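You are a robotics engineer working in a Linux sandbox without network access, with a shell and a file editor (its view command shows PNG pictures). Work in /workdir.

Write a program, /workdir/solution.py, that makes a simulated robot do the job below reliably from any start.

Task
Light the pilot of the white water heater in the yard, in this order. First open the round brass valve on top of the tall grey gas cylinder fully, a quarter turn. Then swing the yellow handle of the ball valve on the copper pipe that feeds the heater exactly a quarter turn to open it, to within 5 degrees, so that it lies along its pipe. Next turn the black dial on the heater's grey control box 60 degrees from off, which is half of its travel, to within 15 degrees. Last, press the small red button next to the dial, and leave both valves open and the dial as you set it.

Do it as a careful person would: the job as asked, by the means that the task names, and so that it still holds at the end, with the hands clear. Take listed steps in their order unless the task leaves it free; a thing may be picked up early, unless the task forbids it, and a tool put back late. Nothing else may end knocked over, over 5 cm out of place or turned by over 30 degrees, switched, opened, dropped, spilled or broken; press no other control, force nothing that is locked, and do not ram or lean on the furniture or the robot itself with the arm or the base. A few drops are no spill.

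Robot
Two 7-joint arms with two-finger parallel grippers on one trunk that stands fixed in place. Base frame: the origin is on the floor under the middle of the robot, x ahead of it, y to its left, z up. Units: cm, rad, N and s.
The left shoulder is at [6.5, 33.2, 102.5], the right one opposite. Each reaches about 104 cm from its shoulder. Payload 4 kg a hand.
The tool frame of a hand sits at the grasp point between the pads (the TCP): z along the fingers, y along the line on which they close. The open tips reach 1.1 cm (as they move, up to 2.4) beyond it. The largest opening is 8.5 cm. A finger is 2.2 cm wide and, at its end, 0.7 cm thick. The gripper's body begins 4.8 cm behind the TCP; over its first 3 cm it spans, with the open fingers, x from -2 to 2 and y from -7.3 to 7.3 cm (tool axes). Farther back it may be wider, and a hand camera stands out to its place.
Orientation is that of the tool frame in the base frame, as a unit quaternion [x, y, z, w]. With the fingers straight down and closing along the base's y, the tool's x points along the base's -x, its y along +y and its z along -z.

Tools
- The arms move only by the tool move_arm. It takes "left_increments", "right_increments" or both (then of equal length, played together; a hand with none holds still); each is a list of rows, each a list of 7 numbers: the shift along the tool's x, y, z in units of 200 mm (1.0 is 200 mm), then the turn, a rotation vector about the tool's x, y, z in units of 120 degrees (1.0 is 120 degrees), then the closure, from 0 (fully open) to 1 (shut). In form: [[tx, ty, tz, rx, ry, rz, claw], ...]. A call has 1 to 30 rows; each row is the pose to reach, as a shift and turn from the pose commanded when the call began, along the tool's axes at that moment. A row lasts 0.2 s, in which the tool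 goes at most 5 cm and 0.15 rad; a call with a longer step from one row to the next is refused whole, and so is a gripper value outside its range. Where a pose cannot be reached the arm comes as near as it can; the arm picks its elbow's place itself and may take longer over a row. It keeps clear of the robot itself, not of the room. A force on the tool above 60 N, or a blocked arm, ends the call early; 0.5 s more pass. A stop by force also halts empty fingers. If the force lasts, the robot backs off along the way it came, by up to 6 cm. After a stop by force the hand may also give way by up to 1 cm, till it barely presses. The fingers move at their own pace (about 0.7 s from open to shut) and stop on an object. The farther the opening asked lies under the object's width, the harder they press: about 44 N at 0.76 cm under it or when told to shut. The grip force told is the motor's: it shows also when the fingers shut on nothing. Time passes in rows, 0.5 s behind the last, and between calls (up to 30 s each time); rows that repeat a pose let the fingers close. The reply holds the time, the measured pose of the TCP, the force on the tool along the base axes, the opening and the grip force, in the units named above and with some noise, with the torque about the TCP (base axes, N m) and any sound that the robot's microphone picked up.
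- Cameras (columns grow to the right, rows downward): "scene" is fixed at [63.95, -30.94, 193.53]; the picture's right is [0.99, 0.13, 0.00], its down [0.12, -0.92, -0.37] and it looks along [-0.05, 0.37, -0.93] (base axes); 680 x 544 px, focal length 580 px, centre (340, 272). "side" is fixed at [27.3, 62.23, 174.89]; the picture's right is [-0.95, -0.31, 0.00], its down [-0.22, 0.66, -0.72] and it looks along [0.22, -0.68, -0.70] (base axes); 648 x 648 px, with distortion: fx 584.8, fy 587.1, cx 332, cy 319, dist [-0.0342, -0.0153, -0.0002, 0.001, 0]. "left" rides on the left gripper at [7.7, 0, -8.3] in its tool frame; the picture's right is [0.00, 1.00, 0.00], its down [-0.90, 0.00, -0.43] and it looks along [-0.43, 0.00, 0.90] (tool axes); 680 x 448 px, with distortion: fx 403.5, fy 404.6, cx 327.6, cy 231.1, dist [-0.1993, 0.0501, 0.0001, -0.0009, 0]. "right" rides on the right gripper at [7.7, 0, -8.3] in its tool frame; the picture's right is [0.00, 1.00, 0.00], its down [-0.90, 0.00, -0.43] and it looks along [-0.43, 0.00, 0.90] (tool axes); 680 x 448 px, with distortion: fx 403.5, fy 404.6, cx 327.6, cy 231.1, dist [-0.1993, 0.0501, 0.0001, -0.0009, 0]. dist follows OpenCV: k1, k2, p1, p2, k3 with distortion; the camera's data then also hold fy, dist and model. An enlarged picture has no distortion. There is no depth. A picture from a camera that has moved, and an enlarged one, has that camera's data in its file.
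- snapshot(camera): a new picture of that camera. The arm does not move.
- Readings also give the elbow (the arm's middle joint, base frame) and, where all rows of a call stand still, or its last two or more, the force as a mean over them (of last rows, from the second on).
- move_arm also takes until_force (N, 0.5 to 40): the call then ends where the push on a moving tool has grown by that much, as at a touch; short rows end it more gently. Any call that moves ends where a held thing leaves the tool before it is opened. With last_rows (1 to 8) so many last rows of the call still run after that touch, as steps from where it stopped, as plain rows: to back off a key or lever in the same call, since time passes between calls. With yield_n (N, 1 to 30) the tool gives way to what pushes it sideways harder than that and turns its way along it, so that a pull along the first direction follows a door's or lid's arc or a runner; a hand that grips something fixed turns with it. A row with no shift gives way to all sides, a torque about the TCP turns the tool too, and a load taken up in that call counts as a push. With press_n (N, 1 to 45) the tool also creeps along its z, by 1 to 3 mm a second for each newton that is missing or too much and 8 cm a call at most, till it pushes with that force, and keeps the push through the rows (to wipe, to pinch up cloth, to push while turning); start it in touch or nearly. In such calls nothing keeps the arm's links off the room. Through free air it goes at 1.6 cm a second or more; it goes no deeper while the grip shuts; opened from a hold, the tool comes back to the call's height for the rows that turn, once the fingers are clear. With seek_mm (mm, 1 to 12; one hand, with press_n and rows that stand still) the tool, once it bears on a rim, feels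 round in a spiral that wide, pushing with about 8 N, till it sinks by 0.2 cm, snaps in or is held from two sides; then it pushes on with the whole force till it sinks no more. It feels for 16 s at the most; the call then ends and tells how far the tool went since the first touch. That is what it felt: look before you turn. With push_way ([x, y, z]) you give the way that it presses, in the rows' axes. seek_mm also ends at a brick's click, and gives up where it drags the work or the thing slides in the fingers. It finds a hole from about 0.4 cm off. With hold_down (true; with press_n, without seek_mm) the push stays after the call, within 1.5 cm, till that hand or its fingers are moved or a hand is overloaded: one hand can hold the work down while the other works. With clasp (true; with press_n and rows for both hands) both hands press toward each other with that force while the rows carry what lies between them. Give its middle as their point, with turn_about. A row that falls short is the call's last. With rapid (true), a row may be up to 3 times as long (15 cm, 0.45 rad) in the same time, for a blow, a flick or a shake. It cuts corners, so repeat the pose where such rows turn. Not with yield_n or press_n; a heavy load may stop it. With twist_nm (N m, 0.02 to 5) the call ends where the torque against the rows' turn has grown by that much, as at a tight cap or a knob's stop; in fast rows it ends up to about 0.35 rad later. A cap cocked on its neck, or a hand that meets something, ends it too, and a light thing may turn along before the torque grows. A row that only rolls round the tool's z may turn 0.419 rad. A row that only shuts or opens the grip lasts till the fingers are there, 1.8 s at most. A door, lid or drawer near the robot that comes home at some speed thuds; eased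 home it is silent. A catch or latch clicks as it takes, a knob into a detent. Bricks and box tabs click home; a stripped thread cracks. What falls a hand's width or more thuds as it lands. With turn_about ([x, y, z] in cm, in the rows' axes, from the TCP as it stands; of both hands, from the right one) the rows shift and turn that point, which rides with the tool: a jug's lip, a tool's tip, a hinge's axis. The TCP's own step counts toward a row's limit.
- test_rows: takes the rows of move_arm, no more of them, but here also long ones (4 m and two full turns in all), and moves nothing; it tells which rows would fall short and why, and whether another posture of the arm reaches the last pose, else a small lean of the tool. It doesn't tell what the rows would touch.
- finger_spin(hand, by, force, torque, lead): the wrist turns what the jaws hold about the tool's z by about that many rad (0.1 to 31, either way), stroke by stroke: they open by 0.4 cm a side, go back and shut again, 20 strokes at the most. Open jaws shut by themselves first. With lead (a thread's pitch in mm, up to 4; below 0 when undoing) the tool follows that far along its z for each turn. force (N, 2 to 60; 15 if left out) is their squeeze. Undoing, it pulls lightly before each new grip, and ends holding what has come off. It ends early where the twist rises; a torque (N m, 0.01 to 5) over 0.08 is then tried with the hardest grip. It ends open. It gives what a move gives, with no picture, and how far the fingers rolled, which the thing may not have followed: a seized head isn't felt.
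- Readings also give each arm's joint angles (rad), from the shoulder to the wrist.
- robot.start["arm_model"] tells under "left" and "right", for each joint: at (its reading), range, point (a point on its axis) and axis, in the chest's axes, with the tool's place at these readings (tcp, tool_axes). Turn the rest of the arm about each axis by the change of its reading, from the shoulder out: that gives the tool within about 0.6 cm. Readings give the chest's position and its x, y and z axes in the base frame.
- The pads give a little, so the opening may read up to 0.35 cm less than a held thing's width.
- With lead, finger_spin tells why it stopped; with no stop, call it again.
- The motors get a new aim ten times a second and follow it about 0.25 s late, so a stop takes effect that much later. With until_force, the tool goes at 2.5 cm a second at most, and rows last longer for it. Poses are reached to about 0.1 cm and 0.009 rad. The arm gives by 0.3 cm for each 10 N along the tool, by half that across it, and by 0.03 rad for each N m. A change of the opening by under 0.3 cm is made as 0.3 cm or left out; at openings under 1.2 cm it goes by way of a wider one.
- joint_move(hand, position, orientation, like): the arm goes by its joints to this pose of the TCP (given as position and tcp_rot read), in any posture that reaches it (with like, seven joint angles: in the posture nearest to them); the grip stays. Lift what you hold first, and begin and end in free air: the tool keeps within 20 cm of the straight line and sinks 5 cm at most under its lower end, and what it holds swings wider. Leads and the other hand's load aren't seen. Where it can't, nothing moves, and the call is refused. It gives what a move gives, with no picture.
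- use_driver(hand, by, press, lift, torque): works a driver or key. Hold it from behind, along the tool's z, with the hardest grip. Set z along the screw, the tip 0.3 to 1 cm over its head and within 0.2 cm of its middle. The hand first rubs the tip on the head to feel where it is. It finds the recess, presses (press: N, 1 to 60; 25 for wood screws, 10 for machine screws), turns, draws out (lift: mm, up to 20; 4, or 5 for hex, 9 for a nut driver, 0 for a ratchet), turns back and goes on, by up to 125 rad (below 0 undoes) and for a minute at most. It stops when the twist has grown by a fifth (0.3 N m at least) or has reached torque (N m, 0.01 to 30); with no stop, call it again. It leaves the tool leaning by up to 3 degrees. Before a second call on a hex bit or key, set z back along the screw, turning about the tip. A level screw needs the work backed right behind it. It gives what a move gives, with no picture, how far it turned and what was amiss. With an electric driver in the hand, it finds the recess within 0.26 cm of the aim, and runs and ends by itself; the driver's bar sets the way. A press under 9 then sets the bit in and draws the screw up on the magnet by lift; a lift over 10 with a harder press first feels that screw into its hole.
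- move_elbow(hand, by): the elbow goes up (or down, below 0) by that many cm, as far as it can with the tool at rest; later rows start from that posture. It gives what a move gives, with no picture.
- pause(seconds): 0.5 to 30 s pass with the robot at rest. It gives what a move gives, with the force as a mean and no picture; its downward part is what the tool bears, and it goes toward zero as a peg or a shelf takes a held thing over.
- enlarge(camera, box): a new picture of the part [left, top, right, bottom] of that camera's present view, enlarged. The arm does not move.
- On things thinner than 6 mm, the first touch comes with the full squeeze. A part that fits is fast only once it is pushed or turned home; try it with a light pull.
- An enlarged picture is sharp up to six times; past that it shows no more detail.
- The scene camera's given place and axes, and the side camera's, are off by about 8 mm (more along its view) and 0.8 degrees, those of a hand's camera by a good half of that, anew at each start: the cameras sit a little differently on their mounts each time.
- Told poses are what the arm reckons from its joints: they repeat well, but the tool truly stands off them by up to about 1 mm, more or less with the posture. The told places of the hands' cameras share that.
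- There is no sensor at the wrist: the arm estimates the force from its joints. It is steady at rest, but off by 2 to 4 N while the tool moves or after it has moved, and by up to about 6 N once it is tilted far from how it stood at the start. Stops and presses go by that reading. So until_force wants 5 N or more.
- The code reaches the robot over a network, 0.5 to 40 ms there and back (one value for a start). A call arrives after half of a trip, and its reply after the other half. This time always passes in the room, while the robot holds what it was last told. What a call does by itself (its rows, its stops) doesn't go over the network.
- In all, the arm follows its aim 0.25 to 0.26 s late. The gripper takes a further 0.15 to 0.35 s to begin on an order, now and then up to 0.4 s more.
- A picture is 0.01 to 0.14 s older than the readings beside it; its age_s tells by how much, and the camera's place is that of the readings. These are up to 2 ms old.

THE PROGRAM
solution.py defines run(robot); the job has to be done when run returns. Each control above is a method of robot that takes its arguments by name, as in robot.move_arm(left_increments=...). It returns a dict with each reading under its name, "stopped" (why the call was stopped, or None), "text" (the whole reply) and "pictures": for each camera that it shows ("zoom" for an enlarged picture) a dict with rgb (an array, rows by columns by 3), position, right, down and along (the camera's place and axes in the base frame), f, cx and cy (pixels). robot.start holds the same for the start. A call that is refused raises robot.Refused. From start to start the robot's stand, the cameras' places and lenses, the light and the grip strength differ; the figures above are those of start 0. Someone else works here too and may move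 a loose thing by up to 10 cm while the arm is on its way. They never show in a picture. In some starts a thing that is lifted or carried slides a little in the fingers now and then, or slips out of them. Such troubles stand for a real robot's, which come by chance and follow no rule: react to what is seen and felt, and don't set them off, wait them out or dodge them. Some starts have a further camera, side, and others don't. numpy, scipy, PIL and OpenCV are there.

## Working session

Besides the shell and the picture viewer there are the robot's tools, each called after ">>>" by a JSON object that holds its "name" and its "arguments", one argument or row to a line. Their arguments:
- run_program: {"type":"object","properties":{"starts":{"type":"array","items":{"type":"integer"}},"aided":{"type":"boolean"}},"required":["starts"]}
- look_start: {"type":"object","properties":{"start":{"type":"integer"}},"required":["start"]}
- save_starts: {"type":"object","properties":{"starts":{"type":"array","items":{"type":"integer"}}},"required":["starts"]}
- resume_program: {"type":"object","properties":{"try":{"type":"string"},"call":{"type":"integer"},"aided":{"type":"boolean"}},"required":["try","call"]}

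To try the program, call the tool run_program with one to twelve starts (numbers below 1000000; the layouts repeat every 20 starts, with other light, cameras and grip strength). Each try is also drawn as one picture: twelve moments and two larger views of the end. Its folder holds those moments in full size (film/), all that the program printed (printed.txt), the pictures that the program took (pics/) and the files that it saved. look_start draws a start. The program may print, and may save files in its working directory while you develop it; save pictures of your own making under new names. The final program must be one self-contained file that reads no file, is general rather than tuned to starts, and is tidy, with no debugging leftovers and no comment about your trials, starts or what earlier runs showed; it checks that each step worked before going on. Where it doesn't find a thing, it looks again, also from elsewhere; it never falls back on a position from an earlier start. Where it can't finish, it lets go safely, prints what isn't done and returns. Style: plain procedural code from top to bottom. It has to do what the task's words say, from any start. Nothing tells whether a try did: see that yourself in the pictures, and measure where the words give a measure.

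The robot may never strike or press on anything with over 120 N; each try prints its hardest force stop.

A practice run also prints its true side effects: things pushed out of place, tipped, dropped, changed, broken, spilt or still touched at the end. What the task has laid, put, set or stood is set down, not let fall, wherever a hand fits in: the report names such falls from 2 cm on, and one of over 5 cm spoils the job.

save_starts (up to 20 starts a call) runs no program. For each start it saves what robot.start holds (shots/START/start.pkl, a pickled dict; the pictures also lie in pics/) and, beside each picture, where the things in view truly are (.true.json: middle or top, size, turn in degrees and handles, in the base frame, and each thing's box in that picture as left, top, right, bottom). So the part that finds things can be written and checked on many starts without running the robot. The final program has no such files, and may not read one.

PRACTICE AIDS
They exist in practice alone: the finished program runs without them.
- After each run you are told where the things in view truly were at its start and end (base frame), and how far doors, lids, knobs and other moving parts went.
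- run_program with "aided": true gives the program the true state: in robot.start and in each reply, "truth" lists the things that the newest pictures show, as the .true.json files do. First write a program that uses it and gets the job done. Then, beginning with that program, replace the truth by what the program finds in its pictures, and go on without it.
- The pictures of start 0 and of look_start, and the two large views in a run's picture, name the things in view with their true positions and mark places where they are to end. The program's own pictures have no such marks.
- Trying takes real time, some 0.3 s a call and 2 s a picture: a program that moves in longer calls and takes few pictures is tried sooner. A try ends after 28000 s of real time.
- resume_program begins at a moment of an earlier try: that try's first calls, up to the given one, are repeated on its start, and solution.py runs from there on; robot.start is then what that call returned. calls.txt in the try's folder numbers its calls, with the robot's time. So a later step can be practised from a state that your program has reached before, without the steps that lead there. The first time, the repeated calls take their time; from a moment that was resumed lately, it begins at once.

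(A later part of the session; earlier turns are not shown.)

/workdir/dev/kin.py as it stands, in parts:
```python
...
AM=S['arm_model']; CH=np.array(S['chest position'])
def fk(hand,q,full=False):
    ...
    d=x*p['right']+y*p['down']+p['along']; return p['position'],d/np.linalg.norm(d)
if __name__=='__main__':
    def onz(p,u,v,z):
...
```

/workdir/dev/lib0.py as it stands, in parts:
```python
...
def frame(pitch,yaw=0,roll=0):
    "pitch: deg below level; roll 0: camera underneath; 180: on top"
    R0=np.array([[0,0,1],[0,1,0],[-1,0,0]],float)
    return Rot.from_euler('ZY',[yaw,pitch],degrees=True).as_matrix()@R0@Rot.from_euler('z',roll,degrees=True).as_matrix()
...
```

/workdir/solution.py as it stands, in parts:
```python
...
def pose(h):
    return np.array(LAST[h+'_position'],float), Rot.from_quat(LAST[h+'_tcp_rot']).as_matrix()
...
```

```bash
cd /workdir/dev; cat > plan.py <<'E'
from kin import *
from lib0 import frame
np.set_printoptions(precision=2,suppress=True,linewidth=200)
def rx(d): return Rot.from_euler('x',d,degrees=True).as_matrix()
def balls(hand,q):
    P,T,pts,_=fk(hand,q,True); out=[]
    for t in np.linspace(0.3,1,6): out.append((pts[1]+(pts[3]-pts[1])*t,5.5,'upper'))
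    for t in np.linspace(0,1,7): out.append((pts[3]+(pts[5]-pts[3])*t,5.5,'fore'))
    for z in (-26,-21,-16,-12,-9): out.append((P+T@[0,0,z],4.6,'wrist'))
    for v,r,n in (((8.5,0,-10),3.2,'cam'),((6,0,-18),4,'vis'),((-5,0,-12),3,'bx'),((0,5.3,-4),2,'kn'),((0,-5.3,-4),2,'kn')): out.append((P+T@v,r,n))
    return out
def seg(p,a,b):
    a=np.array(a,float);b=np.array(b,float);t=np.clip((p-a)@(b-a)/((b-a)@(b-a)),0,1);return np.linalg.norm(p-a-t*(b-a))
def box(p,lo,hi):
    return np.linalg.norm(np.maximum(0,np.maximum(np.array(lo)-p,p-np.array(hi))))
def obst(p,off):
    w=p-off
    return {'heater':seg(w,(81,33,78),(81,33,170))-17,'box':box(w,(59,28.3,87),(66,38,99.5)),'dial':box(w,(56.5,32.3,92.8),(59,36.7,97.2)),'win':box(w,(61,29,75),(66,37,83)),
     'cyl':seg(w,(82,-25,0),(82,-25,87))-15,'wheel':seg(w,(82,-25,100),(82,-25,106))-3.2,'reg':seg(w,(82,-15,104),(82,-15,105))-3.3,
     'pipe':min(seg(w,(62,8,45),(62,8,90)),seg(w,(62,8,90),(62,28,90)))-1.3,'lever':min(seg(w,(58.8,8,70),(58.8,0,70)),seg(w,(58.8,8,70),(58.8,8,78)))-.7,
     'door':box(w,(54,58,0),(70,160,200)),'wall':100-w[0],'stand':box(w,(-60,-150,0),(38,-72,130)),
     'plate':box(p,(-15,-47,70),(16,47,74)),'pole':seg(p,(-4,0,74),(-4,0,200))-3}
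def clear(hand,q,off):
    return min((round(d-r,1),n,k) for c,r,n in balls(hand,q) for k,d in obst(c,off).items())
def margin(hand,q):
    rg=np.array(AM[hand]['range']); m=np.minimum(q-rg[:,0],rg[:,1]-q); return round(m.min(),2),int(m.argmin())+1
def ikn(hand,P,T,like):
    q=np.array(like,float); rg=np.array(AM[hand]['range'])
    for i in range(120):
        p,R,pts,axs=fk(hand,q,True)
        e=np.r_[(P-p)/30,Rot.from_matrix(T@R.T).as_rotvec()]
        J=np.r_[np.cross(axs,p-pts).T/30,axs.T]; Ji=J.T@np.linalg.inv(J@J.T+1e-4*np.eye(6))
        dq=Ji@e+(0.3 if i<90 else 0)*(np.eye(7)-Ji@J)@(like-q)
        q=np.clip(q+dq*min(1,0.2/(np.abs(dq).max()+1e-9)),rg[:,0],rg[:,1])
    return q,np.linalg.norm(e)
OFF=[np.array(o,float) for o in ([0,0,0],[0,-5,0],[0,5,0],[-5,0,0],[-5,-5,0],[-5,5,0])]
def rep(tag,hand,f,like):
    rs=[]
    for off in OFF:
        P,T=f(); q,e=ikn(hand,P+off,T,np.array(like,float)); rs.append((q,e,margin(hand,q),clear(hand,q,off)))
    print(tag,'err',np.array([r[1] for r in rs]).max().round(3),'marg',[float(r[2][0]) for r in rs],min(r[2] for r in rs)[1],'clear',*min(r[3] for r in rs),'q0',rs[0][0],'|q6|min %.2f'%min(abs(r[0][5]) for r in rs))
if __name__=='__main__':
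    W=np.array([82,-25,108.]);D=np.array([58,33,93.]);C=np.array([58.8,4.5,70]);B=np.array([58,30.2,89.5])
    def look(X,d,*a):
        R=frame(*a); return lambda:(X-d*R[:,2],R)
    LW=[0.1,0.5,0,1.2,0,0.7,0]
    for a in [(45,0,180),(40,-25,130),(40,25,230),(25,0,180),(55,0,180)]: rep(f'W{a}','right',look(W,10,*a),LW)
    rep('Wfar','right',look(W,22,40,0,180),LW)
    for a in [(45,-25,180),(45,25,180),(45,32,180)]: rep(f'Wg{a}','right',look(W,0,*a),LW)
    LC=[0.7,0.9,0,2.0,-0.8,-0.8,0.5]
    for LC in ([0.7,0.9,0,2.0,0.9,-0.8,-0.9],[0.7,0.9,0,2.0,-2.2,0.8,2.2]):
      for a in [(45,0,180),(40,-20,180),(45,20,230),(35,0,130),(40,0,270),(55,0,180)]: rep(f'C{a}','right',look(C,11,*a),LC)
      rep('Cfar','right',look(C,24,55,0,180),LC)
      for deg in (0,45,95):
        for back in (0,7):
          z=frame(40,5)[:,2]; d=rx(-deg)@[0,-1,0]; y=np.cross(z,d); y/=np.linalg.norm(y); R=np.c_[np.cross(y,z),y,z]
          rep(f'lev{deg},{back}','right',lambda:(np.array([58.8,8,70])+6*d-z*(1+back),R),LC)
    LD=[-0.8,0.4,-1.1,2.3,1.9,0.7,1.3]
    for a in [(50,0,0),(50,30,-40),(55,-25,45),(45,25,30),(60,0,50)]: rep(f'D{a}','left',look(D,9,*a),LD)
    rep('Dfar','left',look(D,20,55,0,0),LD)
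    for deg in (0,30,60):
        for back in (0,6):
            R=rx(deg)@frame(45); rep(f'dial{deg},{back}','left',lambda:(np.array([57.8,34.5,95])-(2.35+back)*R[:,2]+1.1*R[:,0],R),LD)
    for deg in (45,60,75):
        R=rx(deg)@frame(45); rep(f'but{deg}','left',lambda:(B-[1.5,0,0]-2.4*R[:,2]+1.1*R[:,0],R),LD)
E
python3 plan.py | sed 's/np.float64//g'
```

```text
W(45, 0, 180) err 0.0 marg [1.23, 1.21, 1.23, 1.06, 1.04, 1.09] 4 clear 11.2 kn wheel q0 [ 0.23  0.4   0.11  1.3   0.11  0.66 -0.21] |q6|min 0.59
W(40, -25, 130) err 0.0 marg [1.17, 1.24, 1.07, 1.15, 1.08, 1.1] 4 clear 8.6 kn reg q0 [ 0.58  0.53  0.29  1.2   0.6   0.87 -0.2 ] |q6|min 0.78
W(40, 25, 230) err 0.0 marg [1.17, 1.2, 1.16, 1.0, 1.03, 0.99] 4 clear 10.7 kn wheel q0 [-0.24  0.43 -0.19  1.36 -0.55  0.65 -0.03] |q6|min 0.55
W(25, 0, 180) err 0.0 marg [0.69, 0.68, 0.73, 0.55, 0.53, 0.58] 4 clear 10.7 kn wheel q0 [ 0.57  0.34  0.49  1.84 -0.23 -0.12  0.05] |q6|min 0.08
W(55, 0, 180) err 0.0 marg [0.89, 0.92, 0.84, 1.06, 1.07, 1.03] 4 clear 11.4 kn wheel q0 [ 0.18  0.54  0.07  0.93  0.05  1.06 -0.14] |q6|min 0.97
Wfar err 0.0 marg [1.01, 0.99, 1.05, 0.89, 0.86, 0.93] 4 clear 22.6 kn wheel q0 [ 0.23  0.12  0.02  1.52  0.27  0.66 -0.36] |q6|min 0.62
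Wg(45, -25, 180) err 0.0 marg [0.97, 1.04, 0.88, 1.2, 1.24, 1.12] 4 clear 1.8 kn reg q0 [ 0.5   0.73  0.46  1.01  0.22  0.83 -0.78] |q6|min 0.67
Wg(45, 25, 180) err 0.0 marg [1.08, 1.06, 1.07, 1.2, 1.22, 1.21] 4 clear 2.5 kn wheel q0 [-0.2   0.68 -0.35  1.11 -0.14  0.66  0.52] |q6|min 0.54
Wg(45, 32, 180) err 0.0 marg [1.01, 0.98, 1.01, 1.23, 1.21, 1.24] 4 clear 2.5 kn wheel q0 [-0.26  0.72 -0.43  1.04 -0.19  0.75  0.68] |q6|min 0.61
C(45, 0, 180) err 0.0 marg [0.63, 0.48, 0.78, 0.54, 0.39, 0.7] 4 clear -1.4 upper pole q0 [ 1.55  1.07  0.85  1.9   0.31  0.   -1.5 ] |q6|min 0.00
C(40, -20, 180) err 0.0 marg [0.99, 0.82, 1.02, 0.92, 0.74, 1.02] 4 clear -1.4 upper pole q0 [ 1.51  1.15  0.67  1.54  0.49  0.59 -1.97] |q6|min 0.42
C(45, 20, 230) err 0.0 marg [0.4, 0.29, 0.52, 0.3, 0.17, 0.43] 4 clear 7.8 kn lever q0 [ 1.12  0.87  0.41  2.13 -0.22 -0.5  -1.26] |q6|min 0.36
C(35, 0, 130) err 0.0 marg [0.57, 0.42, 0.73, 0.51, 0.35, 0.67] 4 clear -7.6 upper pole q0 [ 1.78  1.34  1.05  1.96  0.51 -0.1  -1.12] |q6|min 0.06
C(40, 0, 270) err 0.0 marg [0.62, 0.47, 0.78, 0.55, 0.39, 0.71] 4 clear 7.8 kn lever q0 [ 0.81  1.   -0.38  1.91 -1.25 -1.04 -1.11] |q6|min 0.93
C(55, 0, 180) err 0.0 marg [0.75, 0.61, 0.9, 0.64, 0.5, 0.8] 4 clear 4.7 cam pipe q0 [ 1.24  0.87  0.51  1.78  0.53  0.22 -1.47] |q6|min 0.04
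Cfar err 0.0 marg [0.66, 0.52, 0.82, 0.59, 0.44, 0.75] 4 clear 8.2 fore pole q0 [ 1.32  0.57  0.39  1.87  0.67  0.5  -1.58] |q6|min 0.39
lev0,0 err 0.0 marg [0.68, 0.56, 0.83, 0.58, 0.45, 0.73] 4 clear 3.6 kn lever q0 [ 0.73  1.12 -0.18  1.85 -0.91 -0.87 -1.31] |q6|min 0.87
lev0,7 err 0.0 marg [0.53, 0.39, 0.67, 0.44, 0.3, 0.59] 4 clear 7.0 kn lever q0 [ 0.83  0.99 -0.16  2.01 -0.99 -0.89 -1.36] |q6|min 0.89
lev45,0 err 0.0 marg [0.68, 0.55, 0.84, 0.59, 0.45, 0.74] 4 clear 0.6 kn lever q0 [ 1.34  1.14  0.71  1.86 -0.43 -0.25 -1.58] |q6|min 0.25
lev45,7 err 0.0 marg [0.55, 0.4, 0.71, 0.47, 0.31, 0.62] 4 clear 6.7 kn pipe q0 [ 1.02  0.87  0.07  1.98 -1.12 -0.67 -0.65] |q6|min 0.44
lev95,0 err 0.0 marg [0.8, 0.66, 0.96, 0.7, 0.55, 0.86] 4 clear 1.4 upper pole q0 [ 1.47  1.2   0.88  1.73  0.32 -0.07 -1.37] |q6|min 0.07
lev95,7 err 0.0 marg [0.67, 0.52, 0.83, 0.58, 0.43, 0.75] 4 clear -3.1 upper pole q0 [ 1.61  1.08  0.93  1.87  0.36 -0.03 -1.4 ] |q6|min 0.01
C(45, 0, 180) err 0.0 marg [0.26, 0.15, 0.38, 0.23, 0.11, 0.35] 5 clear -1.5 upper pole q0 [ 1.56  1.07  0.85  1.9  -2.79 -0.    1.6 ] |q6|min 0.00
C(40, -20, 180) err 0.0 marg [0.44, 0.38, 0.48, 0.42, 0.35, 0.46] 5 clear -1.1 upper pole q0 [ 1.5   1.14  0.65  1.54 -2.61 -0.6   1.14] |q6|min 0.42
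C(45, 20, 230) err 0.0 marg [0.0, 0.0, 0.0, 0.0, 0.0, 0.0] 5 clear 3.4 upper pole q0 [ 1.29  0.94  0.65  2.14 -3.05  0.49  1.48] |q6|min 0.35
C(35, 0, 130) err 0.0 marg [0.46, 0.3, 0.64, 0.47, 0.31, 0.64] 5 clear -7.6 upper pole q0 [ 1.78  1.35  1.05  1.96 -2.6   0.11  1.99] |q6|min 0.06
C(40, 0, 270) err 2.725 marg [0.0, 0.0, 0.0, 0.0, 0.0, 0.0] 4 clear -1.1 upper pole q0 [ 1.66  1.19  0.93  1.94 -3.05  0.06  0.16] |q6|min 0.06
C(55, 0, 180) err 0.0 marg [0.49, 0.44, 0.51, 0.45, 0.38, 0.49] 5 clear 4.7 cam pipe q0 [ 1.23  0.87  0.5   1.78 -2.57 -0.22  1.63] |q6|min 0.04
Cfar err 0.0 marg [0.61, 0.52, 0.56, 0.59, 0.44, 0.58] 4 clear 8.6 fore pole q0 [ 1.31  0.57  0.37  1.87 -2.44 -0.51  1.54] |q6|min 0.40
lev0,0 err 0.0 marg [0.0, 0.0, 0.0, 0.0, 0.0, 0.0] 5 clear 2.0 upper pole q0 [ 1.42  1.33  0.87  1.87 -3.05  0.32  0.19] |q6|min 0.16
lev0,7 err 0.708 marg [0.0, 0.0, 0.0, 0.0, 0.0, 0.0] 5 clear -2.9 upper pole q0 [ 1.56  1.22  0.91  2.03 -3.05  0.31  0.2 ] |q6|min 0.14
lev45,0 err 0.0 marg [0.0, 0.0, 0.0, 0.0, 0.0, 0.0] 5 clear 0.6 kn lever q0 [ 1.43  1.22  0.86  1.86 -3.05  0.23  0.95] |q6|min 0.07
lev45,7 err 0.0 marg [0.0, 0.0, 0.0, 0.0, 0.0, 0.0] 5 clear -3.1 upper pole q0 [ 1.57  1.1   0.92  2.   -3.05  0.2   0.96] |q6|min 0.03
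lev95,0 err 0.0 marg [0.27, 0.15, 0.41, 0.22, 0.1, 0.36] 5 clear 1.4 upper pole q0 [ 1.47  1.2   0.88  1.73 -2.79  0.07  1.73] |q6|min 0.07
lev95,7 err 0.0 marg [0.31, 0.19, 0.44, 0.28, 0.16, 0.42] 5 clear -3.1 upper pole q0 [ 1.61  1.09  0.93  1.87 -2.75  0.03  1.7 ] |q6|min 0.01
D(50, 0, 0) err 0.0 marg [0.33, 0.34, 0.34, 0.21, 0.22, 0.22] 4 clear 7.1 kn dial q0 [-1.16  0.53 -1.59  2.2   1.43  0.68  1.81] |q6|min 0.68
D(50, 30, -40) err 0.0 marg [0.49, 0.55, 0.44, 0.37, 0.44, 0.32] 4 clear 5.1 kn box q0 [-0.45  0.4  -1.11  2.04  1.28  1.03  0.55] |q6|min 0.78
D(55, -25, 45) err 0.0 marg [0.29, 0.26, 0.29, 0.41, 0.38, 0.42] 5 clear 5.2 kn box q0 [-0.97  0.26 -0.81  2.    2.76 -0.5   1.74] |q6|min 0.44
D(45, 25, 30) err 0.0 marg [0.35, 0.42, 0.31, 0.24, 0.31, 0.19] 4 clear 7.9 kn dial q0 [-0.5   0.4  -1.17  2.18  1.47  1.    1.63] |q6|min 0.71
D(60, 0, 50) err 0.0 marg [0.14, 0.25, 0.01, 0.22, 0.34, 0.08] 7 clear 5.9 kn box q0 [-1.02  0.78 -1.72  1.97  1.25  1.11  2.92] |q6|min 1.10
Dfar err 0.0 marg [0.51, 0.52, 0.52, 0.13, 0.27, 0.2] 7 clear 17.3 bx heater q0 [-1.26  0.75 -2.16  2.02  1.14  1.29  2.03] |q6|min 0.72
dial0,0 err 0.0 marg [0.25, 0.26, 0.27, 0.12, 0.13, 0.14] 4 clear 3.3 kn dial q0 [-0.95  0.49 -1.18  2.28  1.99  0.49  1.31] |q6|min 0.37
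dial0,6 err 0.0 marg [0.22, 0.23, 0.24, 0.1, 0.11, 0.13] 4 clear 8.5 kn dial q0 [-1.01  0.1  -0.99  2.31  1.86  0.05  1.36] |q6|min 0.01
dial30,0 err 0.0 marg [0.26, 0.32, 0.22, 0.12, 0.19, 0.08] 4 clear 3.4 kn dial q0 [-0.37  0.54 -0.97  2.27  1.84  1.09  1.48] |q6|min 0.97
dial30,6 err 0.0 marg [0.23, 0.3, 0.18, 0.11, 0.19, 0.05] 4 clear 8.6 kn dial q0 [-0.4   0.38 -1.09  2.3   1.64  1.07  1.54] |q6|min 0.82
dial60,0 err 0.0 marg [0.3, 0.37, 0.22, 0.18, 0.28, 0.08] 4 clear 3.4 kn dial q0 [ 0.07  0.77 -0.73  2.23  1.8   1.62  1.56] |q6|min 1.57
dial60,6 err 0.0 marg [0.28, 0.3, 0.18, 0.17, 0.26, 0.06] 4 clear 8.6 kn dial q0 [ 0.19  0.72 -0.79  2.25  1.63  1.69  1.53] |q6|min 1.63
but45 err 0.0 marg [0.28, 0.38, 0.19, 0.16, 0.27, 0.06] 4 clear 3.4 kn dial q0 [ 0.08  0.82 -0.77  2.25  1.81  1.5   1.33] |q6|min 1.46
but60 err 0.0 marg [0.35, 0.31, 0.25, 0.23, 0.28, 0.12] 4 clear 3.9 kn dial q0 [ 0.24  0.94 -0.66  2.19  1.76  1.7   1.41] |q6|min 1.67
but75 err 0.0 marg [0.19, 0.16, 0.2, 0.16, 0.13, 0.17] 6 clear 4.9 kn dial q0 [ 0.36  1.07 -0.55  2.12  1.74  1.85  1.48] |q6|min 1.84
```

```bash
cd /workdir/dev; cat > plan2.py <<'E'
from plan import *
import plan
from scipy.optimize import least_squares
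def ike(hand,P,T,seed,out=None):
    rg=np.array(AM[hand]['range']); sg=1 if hand=='left' else -1
    def res(q):
        p,R,pts,_=fk(hand,q,True)
        return np.r_[p-P,30*Rot.from_matrix(R@T.T).as_rotvec(),0.01*(pts[3]-pts[1]-[25,sg*OUT[hand],45]),0.02*(q-seed)]
    s=least_squares(res,seed,bounds=(rg[:,0]+.03,rg[:,1]-.03),xtol=1e-4,ftol=1e-5)
    return s.x,np.linalg.norm(s.fun[:6])
OUT={'left':15,'right':15}
plan.ikn=ike
if __name__=='__main__':
    W=np.array([82,-25,108.]);D=np.array([58,33,93.]);C=np.array([58.8,4.5,70]);B=np.array([58,30.2,89.5])
    def look(X,d,*a):
        R=frame(*a); return lambda:(X-d*R[:,2],R)
    LW=[0.1,0.5,0,1.2,0,0.7,0]
    for a in [(45,0,180),(40,-25,130),(40,25,230),(30,0,180)]: rep(f'W{a}','right',look(W,10,*a),LW)
    for a in [(45,-25,180),(45,32,180)]: rep(f'Wg{a}','right',look(W,0,*a),LW)
    LC=[0.7,0.9,0,2.0,-1,-0.8,-0.3]
    for a in [(30,0,180),(30,-20,180),(40,15,230),(25,-5,130),(30,0,270),(50,0,180)]: rep(f'C{a}','right',look(C,11,*a),LC)
    rep('Cfar','right',look(C,24,50,0,180),LC)
    for deg in (0,45,95):
        for back in (0,7):
          z=frame(25,0)[:,2]; d=rx(-deg)@[0,-1,0]; y=np.cross(z,d); y/=np.linalg.norm(y); R=np.c_[np.cross(y,z),y,z]
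          rep(f'lev{deg},{back}','right',lambda:(np.array([58.8,8,70])+6*d-z*(1+back),R),LC)
    LD=[-0.8,0.4,-1.1,2.3,1.9,0.7,1.3]
    for a in [(50,0,0),(50,30,-40),(55,-20,40),(45,25,30)]: rep(f'D{a}','left',look(D,9,*a),LD)
    rep('Dfar','left',look(D,18,55,20,0),LD)
    for deg in (0,60):
        for back in (0,5):
            R=rx(deg)@frame(45); rep(f'dial{deg},{back}','left',lambda:(np.array([57.8,34.5,95])-(2.35+back)*R[:,2]+1.1*R[:,0],R),LD)
    R=rx(60)@frame(45); rep(f'but','left',lambda:(B-[1.5,0,0]-2.4*R[:,2]+1.1*R[:,0],R),LD)
E
time python3 plan2.py | sed 's/np.float64//g'
```

```text
W(45, 0, 180) err 0.001 marg [1.12, 1.19, 1.05, 1.08, 1.06, 1.01] 6 clear 11.2 kn wheel q0 [-0.4   0.61 -1.07  1.28  1.04  0.92 -0.77] |q6|min 0.85
W(40, -25, 130) err 0.003 marg [0.74, 0.81, 0.68, 0.68, 0.75, 0.62] 6 clear 8.6 kn reg q0 [-0.04  0.69 -0.96  1.17  1.4   1.3  -0.52] |q6|min 1.23
W(40, 25, 230) err 0.001 marg [1.19, 1.21, 1.18, 1.02, 1.05, 1.01] 4 clear 10.7 kn wheel q0 [-0.6   0.55 -0.83  1.34  0.09  0.58 -0.47] |q6|min 0.53
W(30, 0, 180) err 0.001 marg [0.84, 0.82, 0.88, 0.7, 0.68, 0.74] 4 clear 10.8 kn wheel q0 [-0.55  0.58 -1.16  1.69  1.69  0.7  -1.45] |q6|min 0.56
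Wg(45, -25, 180) err 0.004 marg [0.9, 0.97, 0.83, 0.89, 0.96, 0.82] 6 clear 1.8 kn reg q0 [ 0.01  0.81 -0.72  0.97  1.22  1.14 -1.21] |q6|min 1.07
Wg(45, 32, 180) err 0.002 marg [1.01, 0.98, 1.01, 1.23, 1.21, 1.23] 4 clear 2.5 kn wheel q0 [-0.31  0.75 -0.56  1.04 -0.04  0.74  0.6 ] |q6|min 0.61
C(30, 0, 180) err 0.008 marg [0.55, 0.46, 0.6, 0.5, 0.4, 0.55] 4 clear 10.4 kn lever q0 [ 0.75  1.22 -0.59  1.92 -1.07 -1.49  0.36] |q6|min 1.44
C(30, -20, 180) err 0.008 marg [0.51, 0.5, 0.5, 0.47, 0.47, 0.47] 6 clear 9.3 kn lever q0 [ 0.89  1.28 -0.58  1.48 -1.45 -1.54  0.51] |q6|min 1.54
C(40, 15, 230) err 0.008 marg [0.42, 0.29, 0.55, 0.33, 0.19, 0.47] 4 clear 8.2 kn lever q0 [ 0.48  1.06 -0.64  2.12 -0.83 -1.18 -0.34] |q6|min 1.14
C(25, -5, 130) err 0.009 marg [0.45, 0.4, 0.49, 0.4, 0.35, 0.44] 6 clear 7.8 wrist plate q0 [ 0.83  1.3  -0.57  1.81 -1.13 -1.59  1.19] |q6|min 1.56
C(30, 0, 270) err 0.008 marg [0.55, 0.46, 0.59, 0.5, 0.4, 0.54] 4 clear 9.0 kn lever q0 [ 0.74  1.22 -0.59  1.92 -1.06 -1.49 -1.21] |q6|min 1.45
C(50, 0, 180) err 0.006 marg [0.71, 0.57, 0.87, 0.62, 0.48, 0.78] 4 clear 6.4 cam pipe q0 [ 0.54  0.99 -0.68  1.82 -1.37 -1.05  0.82] |q6|min 1.04
Cfar err 0.006 marg [0.61, 0.46, 0.77, 0.55, 0.4, 0.71] 4 clear 14.0 fore pole q0 [ 0.58  0.77 -0.85  1.92 -1.62 -1.18  0.87] |q6|min 1.16
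lev0,0 err 0.008 marg [0.53, 0.48, 0.59, 0.44, 0.37, 0.5] 6 clear 3.7 kn lever q0 [ 0.59  1.39 -0.54  1.79 -0.8  -1.51 -1.18] |q6|min 1.45
lev0,7 err 0.009 marg [0.43, 0.37, 0.49, 0.37, 0.29, 0.43] 6 clear 7.2 fore plate q0 [ 0.7   1.33 -0.56  1.93 -0.93 -1.61 -1.28] |q6|min 1.55
lev45,0 err 0.008 marg [0.57, 0.52, 0.61, 0.48, 0.42, 0.53] 6 clear 0.8 kn lever q0 [ 0.61  1.3  -0.56  1.8  -0.88 -1.47 -0.39] |q6|min 1.43
lev45,7 err 0.008 marg [0.48, 0.42, 0.52, 0.42, 0.35, 0.47] 6 clear 7.7 kn lever q0 [ 0.71  1.22 -0.59  1.93 -1.01 -1.57 -0.48] |q6|min 1.52
lev95,0 err 0.007 marg [0.62, 0.57, 0.66, 0.54, 0.49, 0.58] 6 clear 3.7 kn lever q0 [ 0.69  1.27 -0.57  1.67 -0.97 -1.43  0.64] |q6|min 1.39
lev95,7 err 0.008 marg [0.53, 0.48, 0.57, 0.47, 0.42, 0.51] 6 clear 9.5 kn lever q0 [ 0.78  1.2  -0.6   1.8  -1.08 -1.51  0.56] |q6|min 1.48
D(50, 0, 0) err 0.004 marg [0.33, 0.34, 0.34, 0.21, 0.22, 0.22] 4 clear 7.1 kn dial q0 [-1.16  0.51 -1.57  2.2   1.42  0.65  1.82] |q6|min 0.40
D(50, 30, -40) err 0.002 marg [0.49, 0.56, 0.45, 0.37, 0.44, 0.32] 4 clear 5.1 kn box q0 [-0.56  0.58 -1.39  2.04  1.4   1.27  0.48] |q6|min 1.17
D(55, -20, 40) err 0.004 marg [0.03, 0.03, 0.29, 0.03, 0.03, 0.42] 5 clear 5.3 kn box q0 [-1.09  0.28 -1.01  2.03  3.02 -0.42  1.3 ] |q6|min 0.36
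D(45, 25, 30) err 0.002 marg [0.35, 0.42, 0.31, 0.24, 0.31, 0.19] 4 clear 7.9 kn dial q0 [-0.59  0.58 -1.42  2.18  1.54  1.25  1.6 ] |q6|min 1.13
Dfar err 0.003 marg [0.52, 0.55, 0.49, 0.42, 0.43, 0.39] 4 clear 14.6 kn box q0 [ 2.19 -0.65  1.14  2.01  1.2   1.47  1.51] |q6|min 1.41
dial0,0 err 0.003 marg [0.25, 0.26, 0.27, 0.12, 0.13, 0.14] 4 clear 3.3 kn dial q0 [-0.92  0.46 -1.13  2.28  2.02  0.45  1.27] |q6|min 0.22
dial0,5 err 0.005 marg [0.22, 0.23, 0.24, 0.07, 0.06, 0.13] 4 clear 7.6 kn dial q0 [-1.24  0.48 -1.54  2.31  1.72  0.54  1.57] |q6|min 0.05
dial60,0 err 0.005 marg [0.3, 0.33, 0.22, 0.18, 0.28, 0.09] 4 clear 3.4 kn dial q0 [ 0.03  0.8  -0.78  2.23  1.81  1.67  1.57] |q6|min 1.61
dial60,5 err 0.005 marg [0.28, 0.27, 0.19, 0.17, 0.23, 0.06] 4 clear 7.7 kn dial q0 [ 0.12  0.77 -0.86  2.25  1.67  1.74  1.54] |q6|min 1.70
but err 0.007 marg [0.33, 0.31, 0.25, 0.23, 0.28, 0.12] 4 clear 3.9 kn dial q0 [ 0.23  0.95 -0.68  2.18  1.76  1.71  1.41] |q6|min 1.69
real	0m11.140s
user	0m11.253s
sys	0m0.048s
```

```bash
cd /workdir/dev; cat > p_head.py <<'E'
"""Light the water heater's pilot: cylinder valve, gas cock, dial, button.

Lengths are in cm and angles in degrees. A pose is (position, 3x3 axes) of a TCP
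in the base frame.
"""
import itertools

import cv2
import numpy as np
from scipy.optimize import least_squares
from scipy.spatial.transform import Rotation

UP = np.array([0.0, 0.0, 1.0])
FULL_OPENING = 8.5
TIP_REACH = 2.35        # nearly shut fingertips, beyond the TCP
FINGER_HALF_WIDTH = 1.1

# Arm postures (joint angles, rad) from which the inverse kinematics starts,
# and how far outward the elbow is drawn in each.
REACH_OVER = ([0.0, 0.5, -0.3, 1.2, 0.3, 0.7, -0.2], 0.0)
REACH_DOWN = ([0.7, 1.1, -0.5, 1.9, -1.0, -1.3, 0.0], 12.0)
REACH_NEAR = ([-0.8, 0.5, -1.3, 2.2, 1.6, 0.9, 1.3], 25.0)

READINGS = {}           # the robot's latest reply


class Unfinished(Exception):
    """A step could not be done or could not be confirmed."""


E
cat > p_motion.py <<'E'
# ---------------------------------------------------------------- geometry

def unit(v):
    return v / np.linalg.norm(v)


def turn(axis, degrees):
    return Rotation.from_rotvec(unit(axis) * np.radians(degrees)).as_matrix()


def angle_about(axis, start, end):
    """Signed angle from one direction to another, seen along an axis."""
    start, end = np.cross(axis, start), np.cross(axis, end)
    return np.degrees(np.arctan2(np.cross(start, end) @ axis, start @ end))


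def tool_axes(heading, pitch, yaw=0.0, roll=0.0):
    """Fingers along a level heading, pitched down; roll 0 has the camera underneath."""
    left = np.cross(UP, heading)
    level = np.column_stack([-UP, left, heading])
    return turn(UP, yaw) @ turn(left, pitch) @ level @ turn(UP, roll)


def backed(pose, distance):
    return pose[0] - distance * pose[1][:, 2], pose[1]


# ------------------------------------------------------------------ motion

def keep(reply):
    READINGS.update(reply)
    return reply


def pose_of(hand):
    return (np.array(READINGS[hand + "_position"], float),
            Rotation.from_quat(READINGS[hand + "_tcp_rot"]).as_matrix())


def is_at(hand, pose, within=0.6):
    position, axes = pose_of(hand)
    twist = Rotation.from_matrix(axes.T @ pose[1]).magnitude()
    return np.linalg.norm(position - pose[0]) < within and twist < 0.06


def arm_points(model, joints):
    """TCP, tool axes and the point of each joint, relative to the chest."""
    axes, shift, points = np.eye(3), np.zeros(3), []
    for axis, point, at, angle in zip(model["axis"], model["point"], model["at"], joints):
        points.append(axes @ point + shift)
        step = turn(np.array(axis), np.degrees(angle - at))
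        shift = shift + axes @ (point - step @ point)
        axes = axes @ step
    return axes @ model["tcp"] + shift, axes @ np.transpose(model["tool_axes"]), points


def joints_for(robot, hand, pose, posture):
    """Joint angles for a pose, with the elbow high, clear of the trunk and the heater."""
    model = robot.start["arm_model"][hand]
    chest = np.array(robot.start["chest position"])
    chest_axes = np.array(robot.start["chest axes"])
    seed, outward = posture
    elbow = [25.0, outward if hand == "left" else -outward, 45.0]

    def misfit(joints):
        tcp, axes, points = arm_points(model, joints)
        twist = Rotation.from_matrix(axes.T @ chest_axes @ pose[1]).as_rotvec()
        return np.r_[tcp - chest_axes @ (pose[0] - chest), 30 * twist,
                     0.01 * (points[3] - points[1] - elbow), 0.03 * (joints - seed)]

    low, high = np.transpose(model["range"])
    fit = least_squares(misfit, seed, bounds=(low + 0.03, high - 0.03), xtol=1e-4, ftol=1e-5)
    return fit.x if np.linalg.norm(fit.fun[:6]) < 0.3 else None


def travel(robot, hand, pose, posture):
    """Go to a pose through free air, by the joints. Tells whether the hand got there."""
    joints = joints_for(robot, hand, pose, posture)
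    if joints is None:
        return False
    try:
        keep(robot.joint_move(hand=hand, position=pose[0].tolist(), like=joints.tolist(),
                              orientation=Rotation.from_matrix(pose[1]).as_quat().tolist()))
    except robot.Refused as why:
        print("REFUSED", why)
        return False
    return is_at(hand, pose)


def play(robot, hand, poses, opening, origin=None, **guards):
    """Run through poses, one a row. origin is the pose commanded now, if not the one read."""
    position, axes = origin or pose_of(hand)
    closure = float(np.clip(1 - opening / FULL_OPENING, 0, 1))
    rows = [(axes.T @ (p - position) / 20).tolist()
            + (Rotation.from_matrix(axes.T @ a).as_rotvec(degrees=True) / 120).tolist()
            + [closure] for p, a in poses]
    return keep(robot.move_arm(**{hand + "_increments": rows}, **guards))


def move(robot, hand, pose, opening, step=2.0, **guards):
    """Go straight to a nearby pose, by so many cm a row."""
    position, axes = pose_of(hand)
    twist = Rotation.from_matrix(axes.T @ pose[1]).as_rotvec()
    count = max(np.linalg.norm(pose[0] - position) / step, np.linalg.norm(twist) / 0.1)
    count = int(min(count + 1, 30))
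    poses = [(position + share * (pose[0] - position),
              axes @ Rotation.from_rotvec(share * twist).as_matrix())
             for share in np.arange(1, count + 1) / count]
    return play(robot, hand, poses, opening, **guards)


def set_opening(robot, hand, opening):
    """Open or shut the fingers where they are; gives the opening that they reach."""
    return play(robot, hand, [pose_of(hand)] * 4, opening)[hand + "_opening"]


def reach_in(robot, hand, pose, opening):
    """Bring the open fingers round a thing, stopping if they meet it on the way."""
    reply = move(robot, hand, pose, opening, step=0.5, until_force=10)
    if not reply["stopped"] and not is_at(hand, pose, 0.12):
        reply = move(robot, hand, pose, opening, until_force=10)
    return not reply["stopped"] and is_at(hand, pose)


def take_hold(robot, hand, least, most):
    """Shut the fingers on a fixed thing of such a width, and centre the hand on it.

    Gives the sideways shift that this took, or None if the thing is not between them.
    """
    before, axes = pose_of(hand)
    if not least < set_opening(robot, hand, 0) < most:
        return None
    shift = axes[:, 1] * ((pose_of(hand)[0] - before) @ axes[:, 1])
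    play(robot, hand, [(before + shift, axes)] * 2, 0, origin=(before, axes))
    return shift


def twist_held(robot, hand, centre, axis, degrees, torque):
    """Turn the shut hand about an axis, up to a torque. Gives the angle and the stop."""
    position, axes = pose_of(hand)
    count = int(min(abs(degrees) / 1.5 + 1, 30))
    steps = [turn(axis, degrees * k / count) for k in range(1, count + 1)]
    poses = [(centre + step @ (position - centre), step @ axes) for step in steps]
    reply = play(robot, hand, poses, 0, twist_nm=torque)
    return angle_about(axis, axes[:, 1], pose_of(hand)[1][:, 1]), reply["stopped"]


def withdraw(robot, hand, opening, distance):
    """Let go, then draw the hand back along its fingers."""
    set_opening(robot, hand, opening)
    move(robot, hand, backed(pose_of(hand), distance), opening)


E
cat > dbg.py <<'E'
_keep = keep
def keep(reply):
    _keep(reply)
    import inspect
    names=[f.function for f in inspect.stack()[1:5] if f.function not in ('play','run','<module>')]
    h=None
    for f in inspect.stack()[1:4]:
        h=h or f.frame.f_locals.get('hand')
    if h and h+'_position' in reply:
        r=reply
        print('/'.join(names[:2]),h[0],r['time'],r[h+'_position'],'F',r[h+'_force'],'T',r[h+'_ft_torque'],'op',r[h+'_opening'],'q',np.round(r[h+'_joint angles'],2).tolist(),r['stopped'] or '',[t['now'] for t in r.get('truth',[])][:4],r.get('heard',''))
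    return reply
E
cat > a1.py <<'E'
def run(robot):
    keep(robot.start); T={t['name']:t for t in robot.start['truth']}
    W=np.array(T['gas cylinder valve']['centre']); X=np.array([1.,0,0])
    D=np.array(T['water heater dial']['handles'][0]); B=np.array(T['pilot button']['handles'][0])
    P=np.array(T['water heater gas cock']['pivot']); P[0]=T['water heater gas cock']['handles'][0][0]
    C=P+[0,-3.5,0]
    def look(hand,target,d,posture,*a):
        print(travel(robot,hand,backed((target,tool_axes(X,*a)),d),posture)); robot.snapshot(camera=hand)
    look('left',B,18,REACH_NEAR,55,15,0)
    hand='right'
    look(hand,W,22,REACH_OVER,40,0,180)
    for a in [(40,-25,125),(40,25,235),(52,0,180)]: look(hand,W,10,REACH_OVER,*a)
    c=W+[0,0,0.3]; total=0
    g=(c,tool_axes(X,45,-25,180)); travel(robot,hand,backed(g,6),REACH_OVER)
    for s in range(2):
        print(reach_in(robot,hand,(c,g[1]),8.5)); sh=take_hold(robot,hand,5,7.5); c=c+sh
        a,stop=twist_held(robot,hand,c,UP,55,0.9); total+=a; print(sh,a,stop); set_opening(robot,hand,8.5)
    withdraw(robot,hand,8.5,20)
    look(hand,C,24,REACH_DOWN,50,0,180)
    for a in [(30,-20,150),(40,15,260),(28,0,190)]: look(hand,C,11,REACH_DOWN,*a)
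    z=tool_axes(X,25)[:,2]
    def lev(deg):
        d=turn(-X,deg)@[0,-1,0]; y=unit(np.cross(z,d)); return P+6*d-z,np.c_[np.cross(y,z),y,z]
    travel(robot,hand,backed(lev(0),7),REACH_DOWN); set_opening(robot,hand,4.5)
    print(reach_in(robot,hand,lev(0),4.5)); print(take_hold(robot,hand,1,2)); w=READINGS['right_opening']+0.35; set_opening(robot,hand,w)
    play(robot,hand,[lev(a) for a in np.linspace(0,80,21)[1:]],w,origin=lev(0),until_force=20)
    play(robot,hand,[lev(a) for a in np.linspace(80,105,26)[1:]],w,origin=lev(80),until_force=10)
    withdraw(robot,hand,4.5,7); set_opening(robot,hand,8.5)
    for a in [(28,0,190),(35,-20,230)]: look(hand,P+[0,0,3.5],11,REACH_DOWN,*a)
    travel(robot,hand,backed((C+[0,-15,0],tool_axes(X,50,0,180)),28),REACH_DOWN)
    hand='left'; M=(B+D)/2
    for a in [(50,30,-40),(52,-15,45),(48,5,0)]: look(hand,M,9,REACH_NEAR,*a)
    R=tool_axes(X,45); g=(D+[0.5,0,0]-TIP_REACH*R[:,2]+1.1*R[:,0],R)
    travel(robot,hand,backed(g,5),REACH_NEAR); set_opening(robot,hand,3.4)
    print(reach_in(robot,hand,g,3.4)); print(take_hold(robot,hand,0.4,1.6)); robot.snapshot(camera=hand)
    print(twist_held(robot,hand,D,X,60,0.9)); withdraw(robot,hand,3.4,5); set_opening(robot,hand,8.5)
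    for a in [(50,30,-40),(48,5,0)]: look(hand,M,9,REACH_NEAR,*a)
    R=turn(X,60)@tool_axes(X,45); p=B-TIP_REACH*R[:,2]+1.1*R[:,0]
    set_opening(robot,hand,0); travel(robot,hand,backed((p-1.0*X,R),3),REACH_NEAR); move(robot,hand,(p-X,R),0)
    r=move(robot,hand,(p+1.2*X,R),0,step=0.08,until_force=10); print([k for k in r if 'left' not in k and 'right' not in k], r.get('heard'))
    keep(robot.pause(seconds=3)); move(robot,hand,backed((p-1.0*X,R),3),0); set_opening(robot,hand,8.5)
    look(hand,B+[0,3,-8],11,REACH_NEAR,45,20,0)
    look('left',B,18,REACH_NEAR,55,15,0)
E
cat p_head.py p_motion.py dbg.py a1.py > ../solution.py
```

```text
(no output)
```

>>> {"name": "run_program", "arguments": {
  "starts": [3],
  "aided": true
}}

```text
start 3: the program ran to its end; ended at 187 s after 77 calls; force stops 0; side effects: none; picture: runs/007_start3/film.png
truly, at the start (base frame, cm): gas cylinder valve middle [77.0, -25.0, 108.0], turned to 0.0 degrees (shut 0.0, open 90.0); water heater gas cock middle [53.9, 4.5, 70.0], turned to -0.0 degrees (shut 0.0, open 90.0); water heater dial middle [53.0, 34.5, 95.0], turned to -0.0 degrees (shut 0.0, open 120.0); pilot button middle [53.4, 30.2, 89.5], slid to -0.0 (shut 0.0, open 0.4)
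truly, at the end (base frame, cm): gas cylinder valve middle [77.0, -25.0, 108.0], turned to 88.7 degrees (shut 0.0, open 90.0); water heater gas cock middle [53.9, 8.0, 73.5], turned to 90.0 degrees (shut 0.0, open 90.0); water heater dial middle [53.0, 34.5, 95.0], turned to 59.9 degrees (shut 0.0, open 120.0); pilot button middle [53.4, 30.2, 89.5], slid to -0.0 (shut 0.0, open 0.4); yard door bolt middle [56.7, 65.0, 85.0], slid to 0.0 (shut 3.5, open 0.0)
truly, parts that move: gas cylinder valve turns from 0 (shut) to 90 (open) degrees: 0 at the start, 0 to 88.7 on the way, 88.7 at the end; water heater gas cock turns from 0 (shut) to 90 (open) degrees: -0 at the start, -0 to 90 on the way, 90 at the end; water heater dial turns from 0 (shut) to 120 (open) degrees: -0 at the start, -0 to 59.9 on the way, 59.9 at the end; pilot button slides from 0 (shut) to 4 (open) mm: -0 at the start, -0 to 3.7 on the way, -0 at the end; yard door bolt slides from 35 (shut) to 0 (open) mm: 0 at the start, 0 to 0 on the way, 0 at the end
 2.36, 1.72, 1.76, 1.42]  [88.7, 90.0, 59.8, -0.0] 
(np.float64(59.96407509096755), None)
set_opening/withdraw l 151.0 [50.34, 33.7, 95.43] F [1.1, 0.7, 2.7] T [-0.19, 0.54, 0.22] op 3.37 q [0.09, 0.81, -0.84, 2.36, 1.72, 1.76, 1.42]  [88.7, 90.0, 59.9, -0.0] 
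move/withdraw l 152.1 [46.8, 30.68, 97.15] F [1.1, 0.8, 0.1] T [0.0, 0.09, 0.07] op 3.37 q [0.24, 0.73, -0.84, 2.37, 1.54, 1.75, 1.38]  [88.7, 90.0, 59.9, -0.0] 
set_opening l 154.5 [46.79, 30.68, 97.15] F [1.1, 1.2, 0.0] T [-0.02, 0.06, 0.02] op 8.53 q [0.24, 0.73, -0.84, 2.37, 1.54, 1.75, 1.38]  [88.7, 90.0, 59.9, -0.0] 
travel/look l 158.3 [47.64, 29.45, 99.18] F [-0.5, -0.2, -1.2] T [-0.01, 0.06, -0.11] op 8.53 q [-0.57, 0.62, -1.56, 2.17, 1.38, 1.4, 0.32]  [88.7, 90.0, 59.9, -0.0] 
True
travel/look l 162.3 [46.62, 31.82, 98.93] F [0.3, -0.5, 1.4] T [-0.09, 0.18, 0.1] op 8.53 q [-1.07, 0.72, -1.87, 2.39, 1.58, 1.12, 1.42]  [88.7, 90.0, 59.9, -0.0] 
True
set_opening l 164.7 [46.63, 31.8, 98.96] F [-0.1, 0.1, 0.7] T [-0.13, 0.02, 0.1] op 0.0 q [-1.07, 0.72, -1.87, 2.39, 1.58, 1.12, 1.43]  [88.7, 90.0, 59.9, -0.0] 
travel/_run_code l 169.0 [47.46, 27.59, 90.98] F [-0.9, -0.2, 0.4] T [-0.1, 0.02, 0.0] op 0.0 q [0.34, 0.95, -0.78, 2.29, 1.58, 1.81, 1.25]  [88.7, 90.0, 59.9, -0.0] 
move l 170.0 [49.52, 29.47, 89.96] F [-1.0, -1.1, 1.3] T [-0.09, 0.0, -0.03] op 0.0 q [0.32, 0.94, -0.67, 2.29, 1.66, 1.73, 1.26]  [88.7, 90.0, 59.9, -0.0] 
move l 175.3 [50.92, 29.42, 90.0] F [-4.4, 0.0, 1.1] T [-0.05, 0.09, -0.13] op 0.0 q [0.3, 0.93, -0.66, 2.26, 1.69, 1.71, 1.32] stopped in row 24 (left hand): the force on the tool changed by as much as was asked; the commanded pose now lies on the row's line, as far along as the tool got [88.7, 90.0, 59.9, 0.37] click
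['stopped', 'text', 'time', 'chest position', 'chest axes', 'heard', 'truth', 'pictures'] click
_run_code/_run_module_as_main l 178.8 [50.92, 29.42, 90.0] F [-4.3, 0.1, 1.1] T [-0.06, 0.1, -0.12] op 0.0 q [0.3, 0.93, -0.66, 2.26, 1.69, 1.71, 1.32]  [88.7, 90.0, 59.9, 0.37] 
move l 180.0 [47.48, 27.52, 91.01] F [1.1, 0.2, 1.1] T [-0.09, 0.19, 0.0] op 0.0 q [0.39, 0.91, -0.7, 2.29, 1.57, 1.74, 1.25]  [88.7, 90.0, 59.9, -0.0] 
set_opening l 182.3 [47.5, 27.55, 90.99] F [1.1, 0.2, 1.0] T [-0.08, 0.16, 0.01] op 8.53 q [0.39, 0.91, -0.7, 2.29, 1.57, 1.74, 1.25]  [88.7, 90.0, 59.9, -0.0] 
False
travel/look l 186.5 [43.05, 27.59, 104.25] F [0.0, 0.9, -1.5] T [-0.02, -0.25, -0.07] op 8.53 q [-0.84, 0.7, -2.04, 2.16, 1.23, 1.5, 1.36]  [88.7, 90.0, 59.9, -0.0] 
True
```

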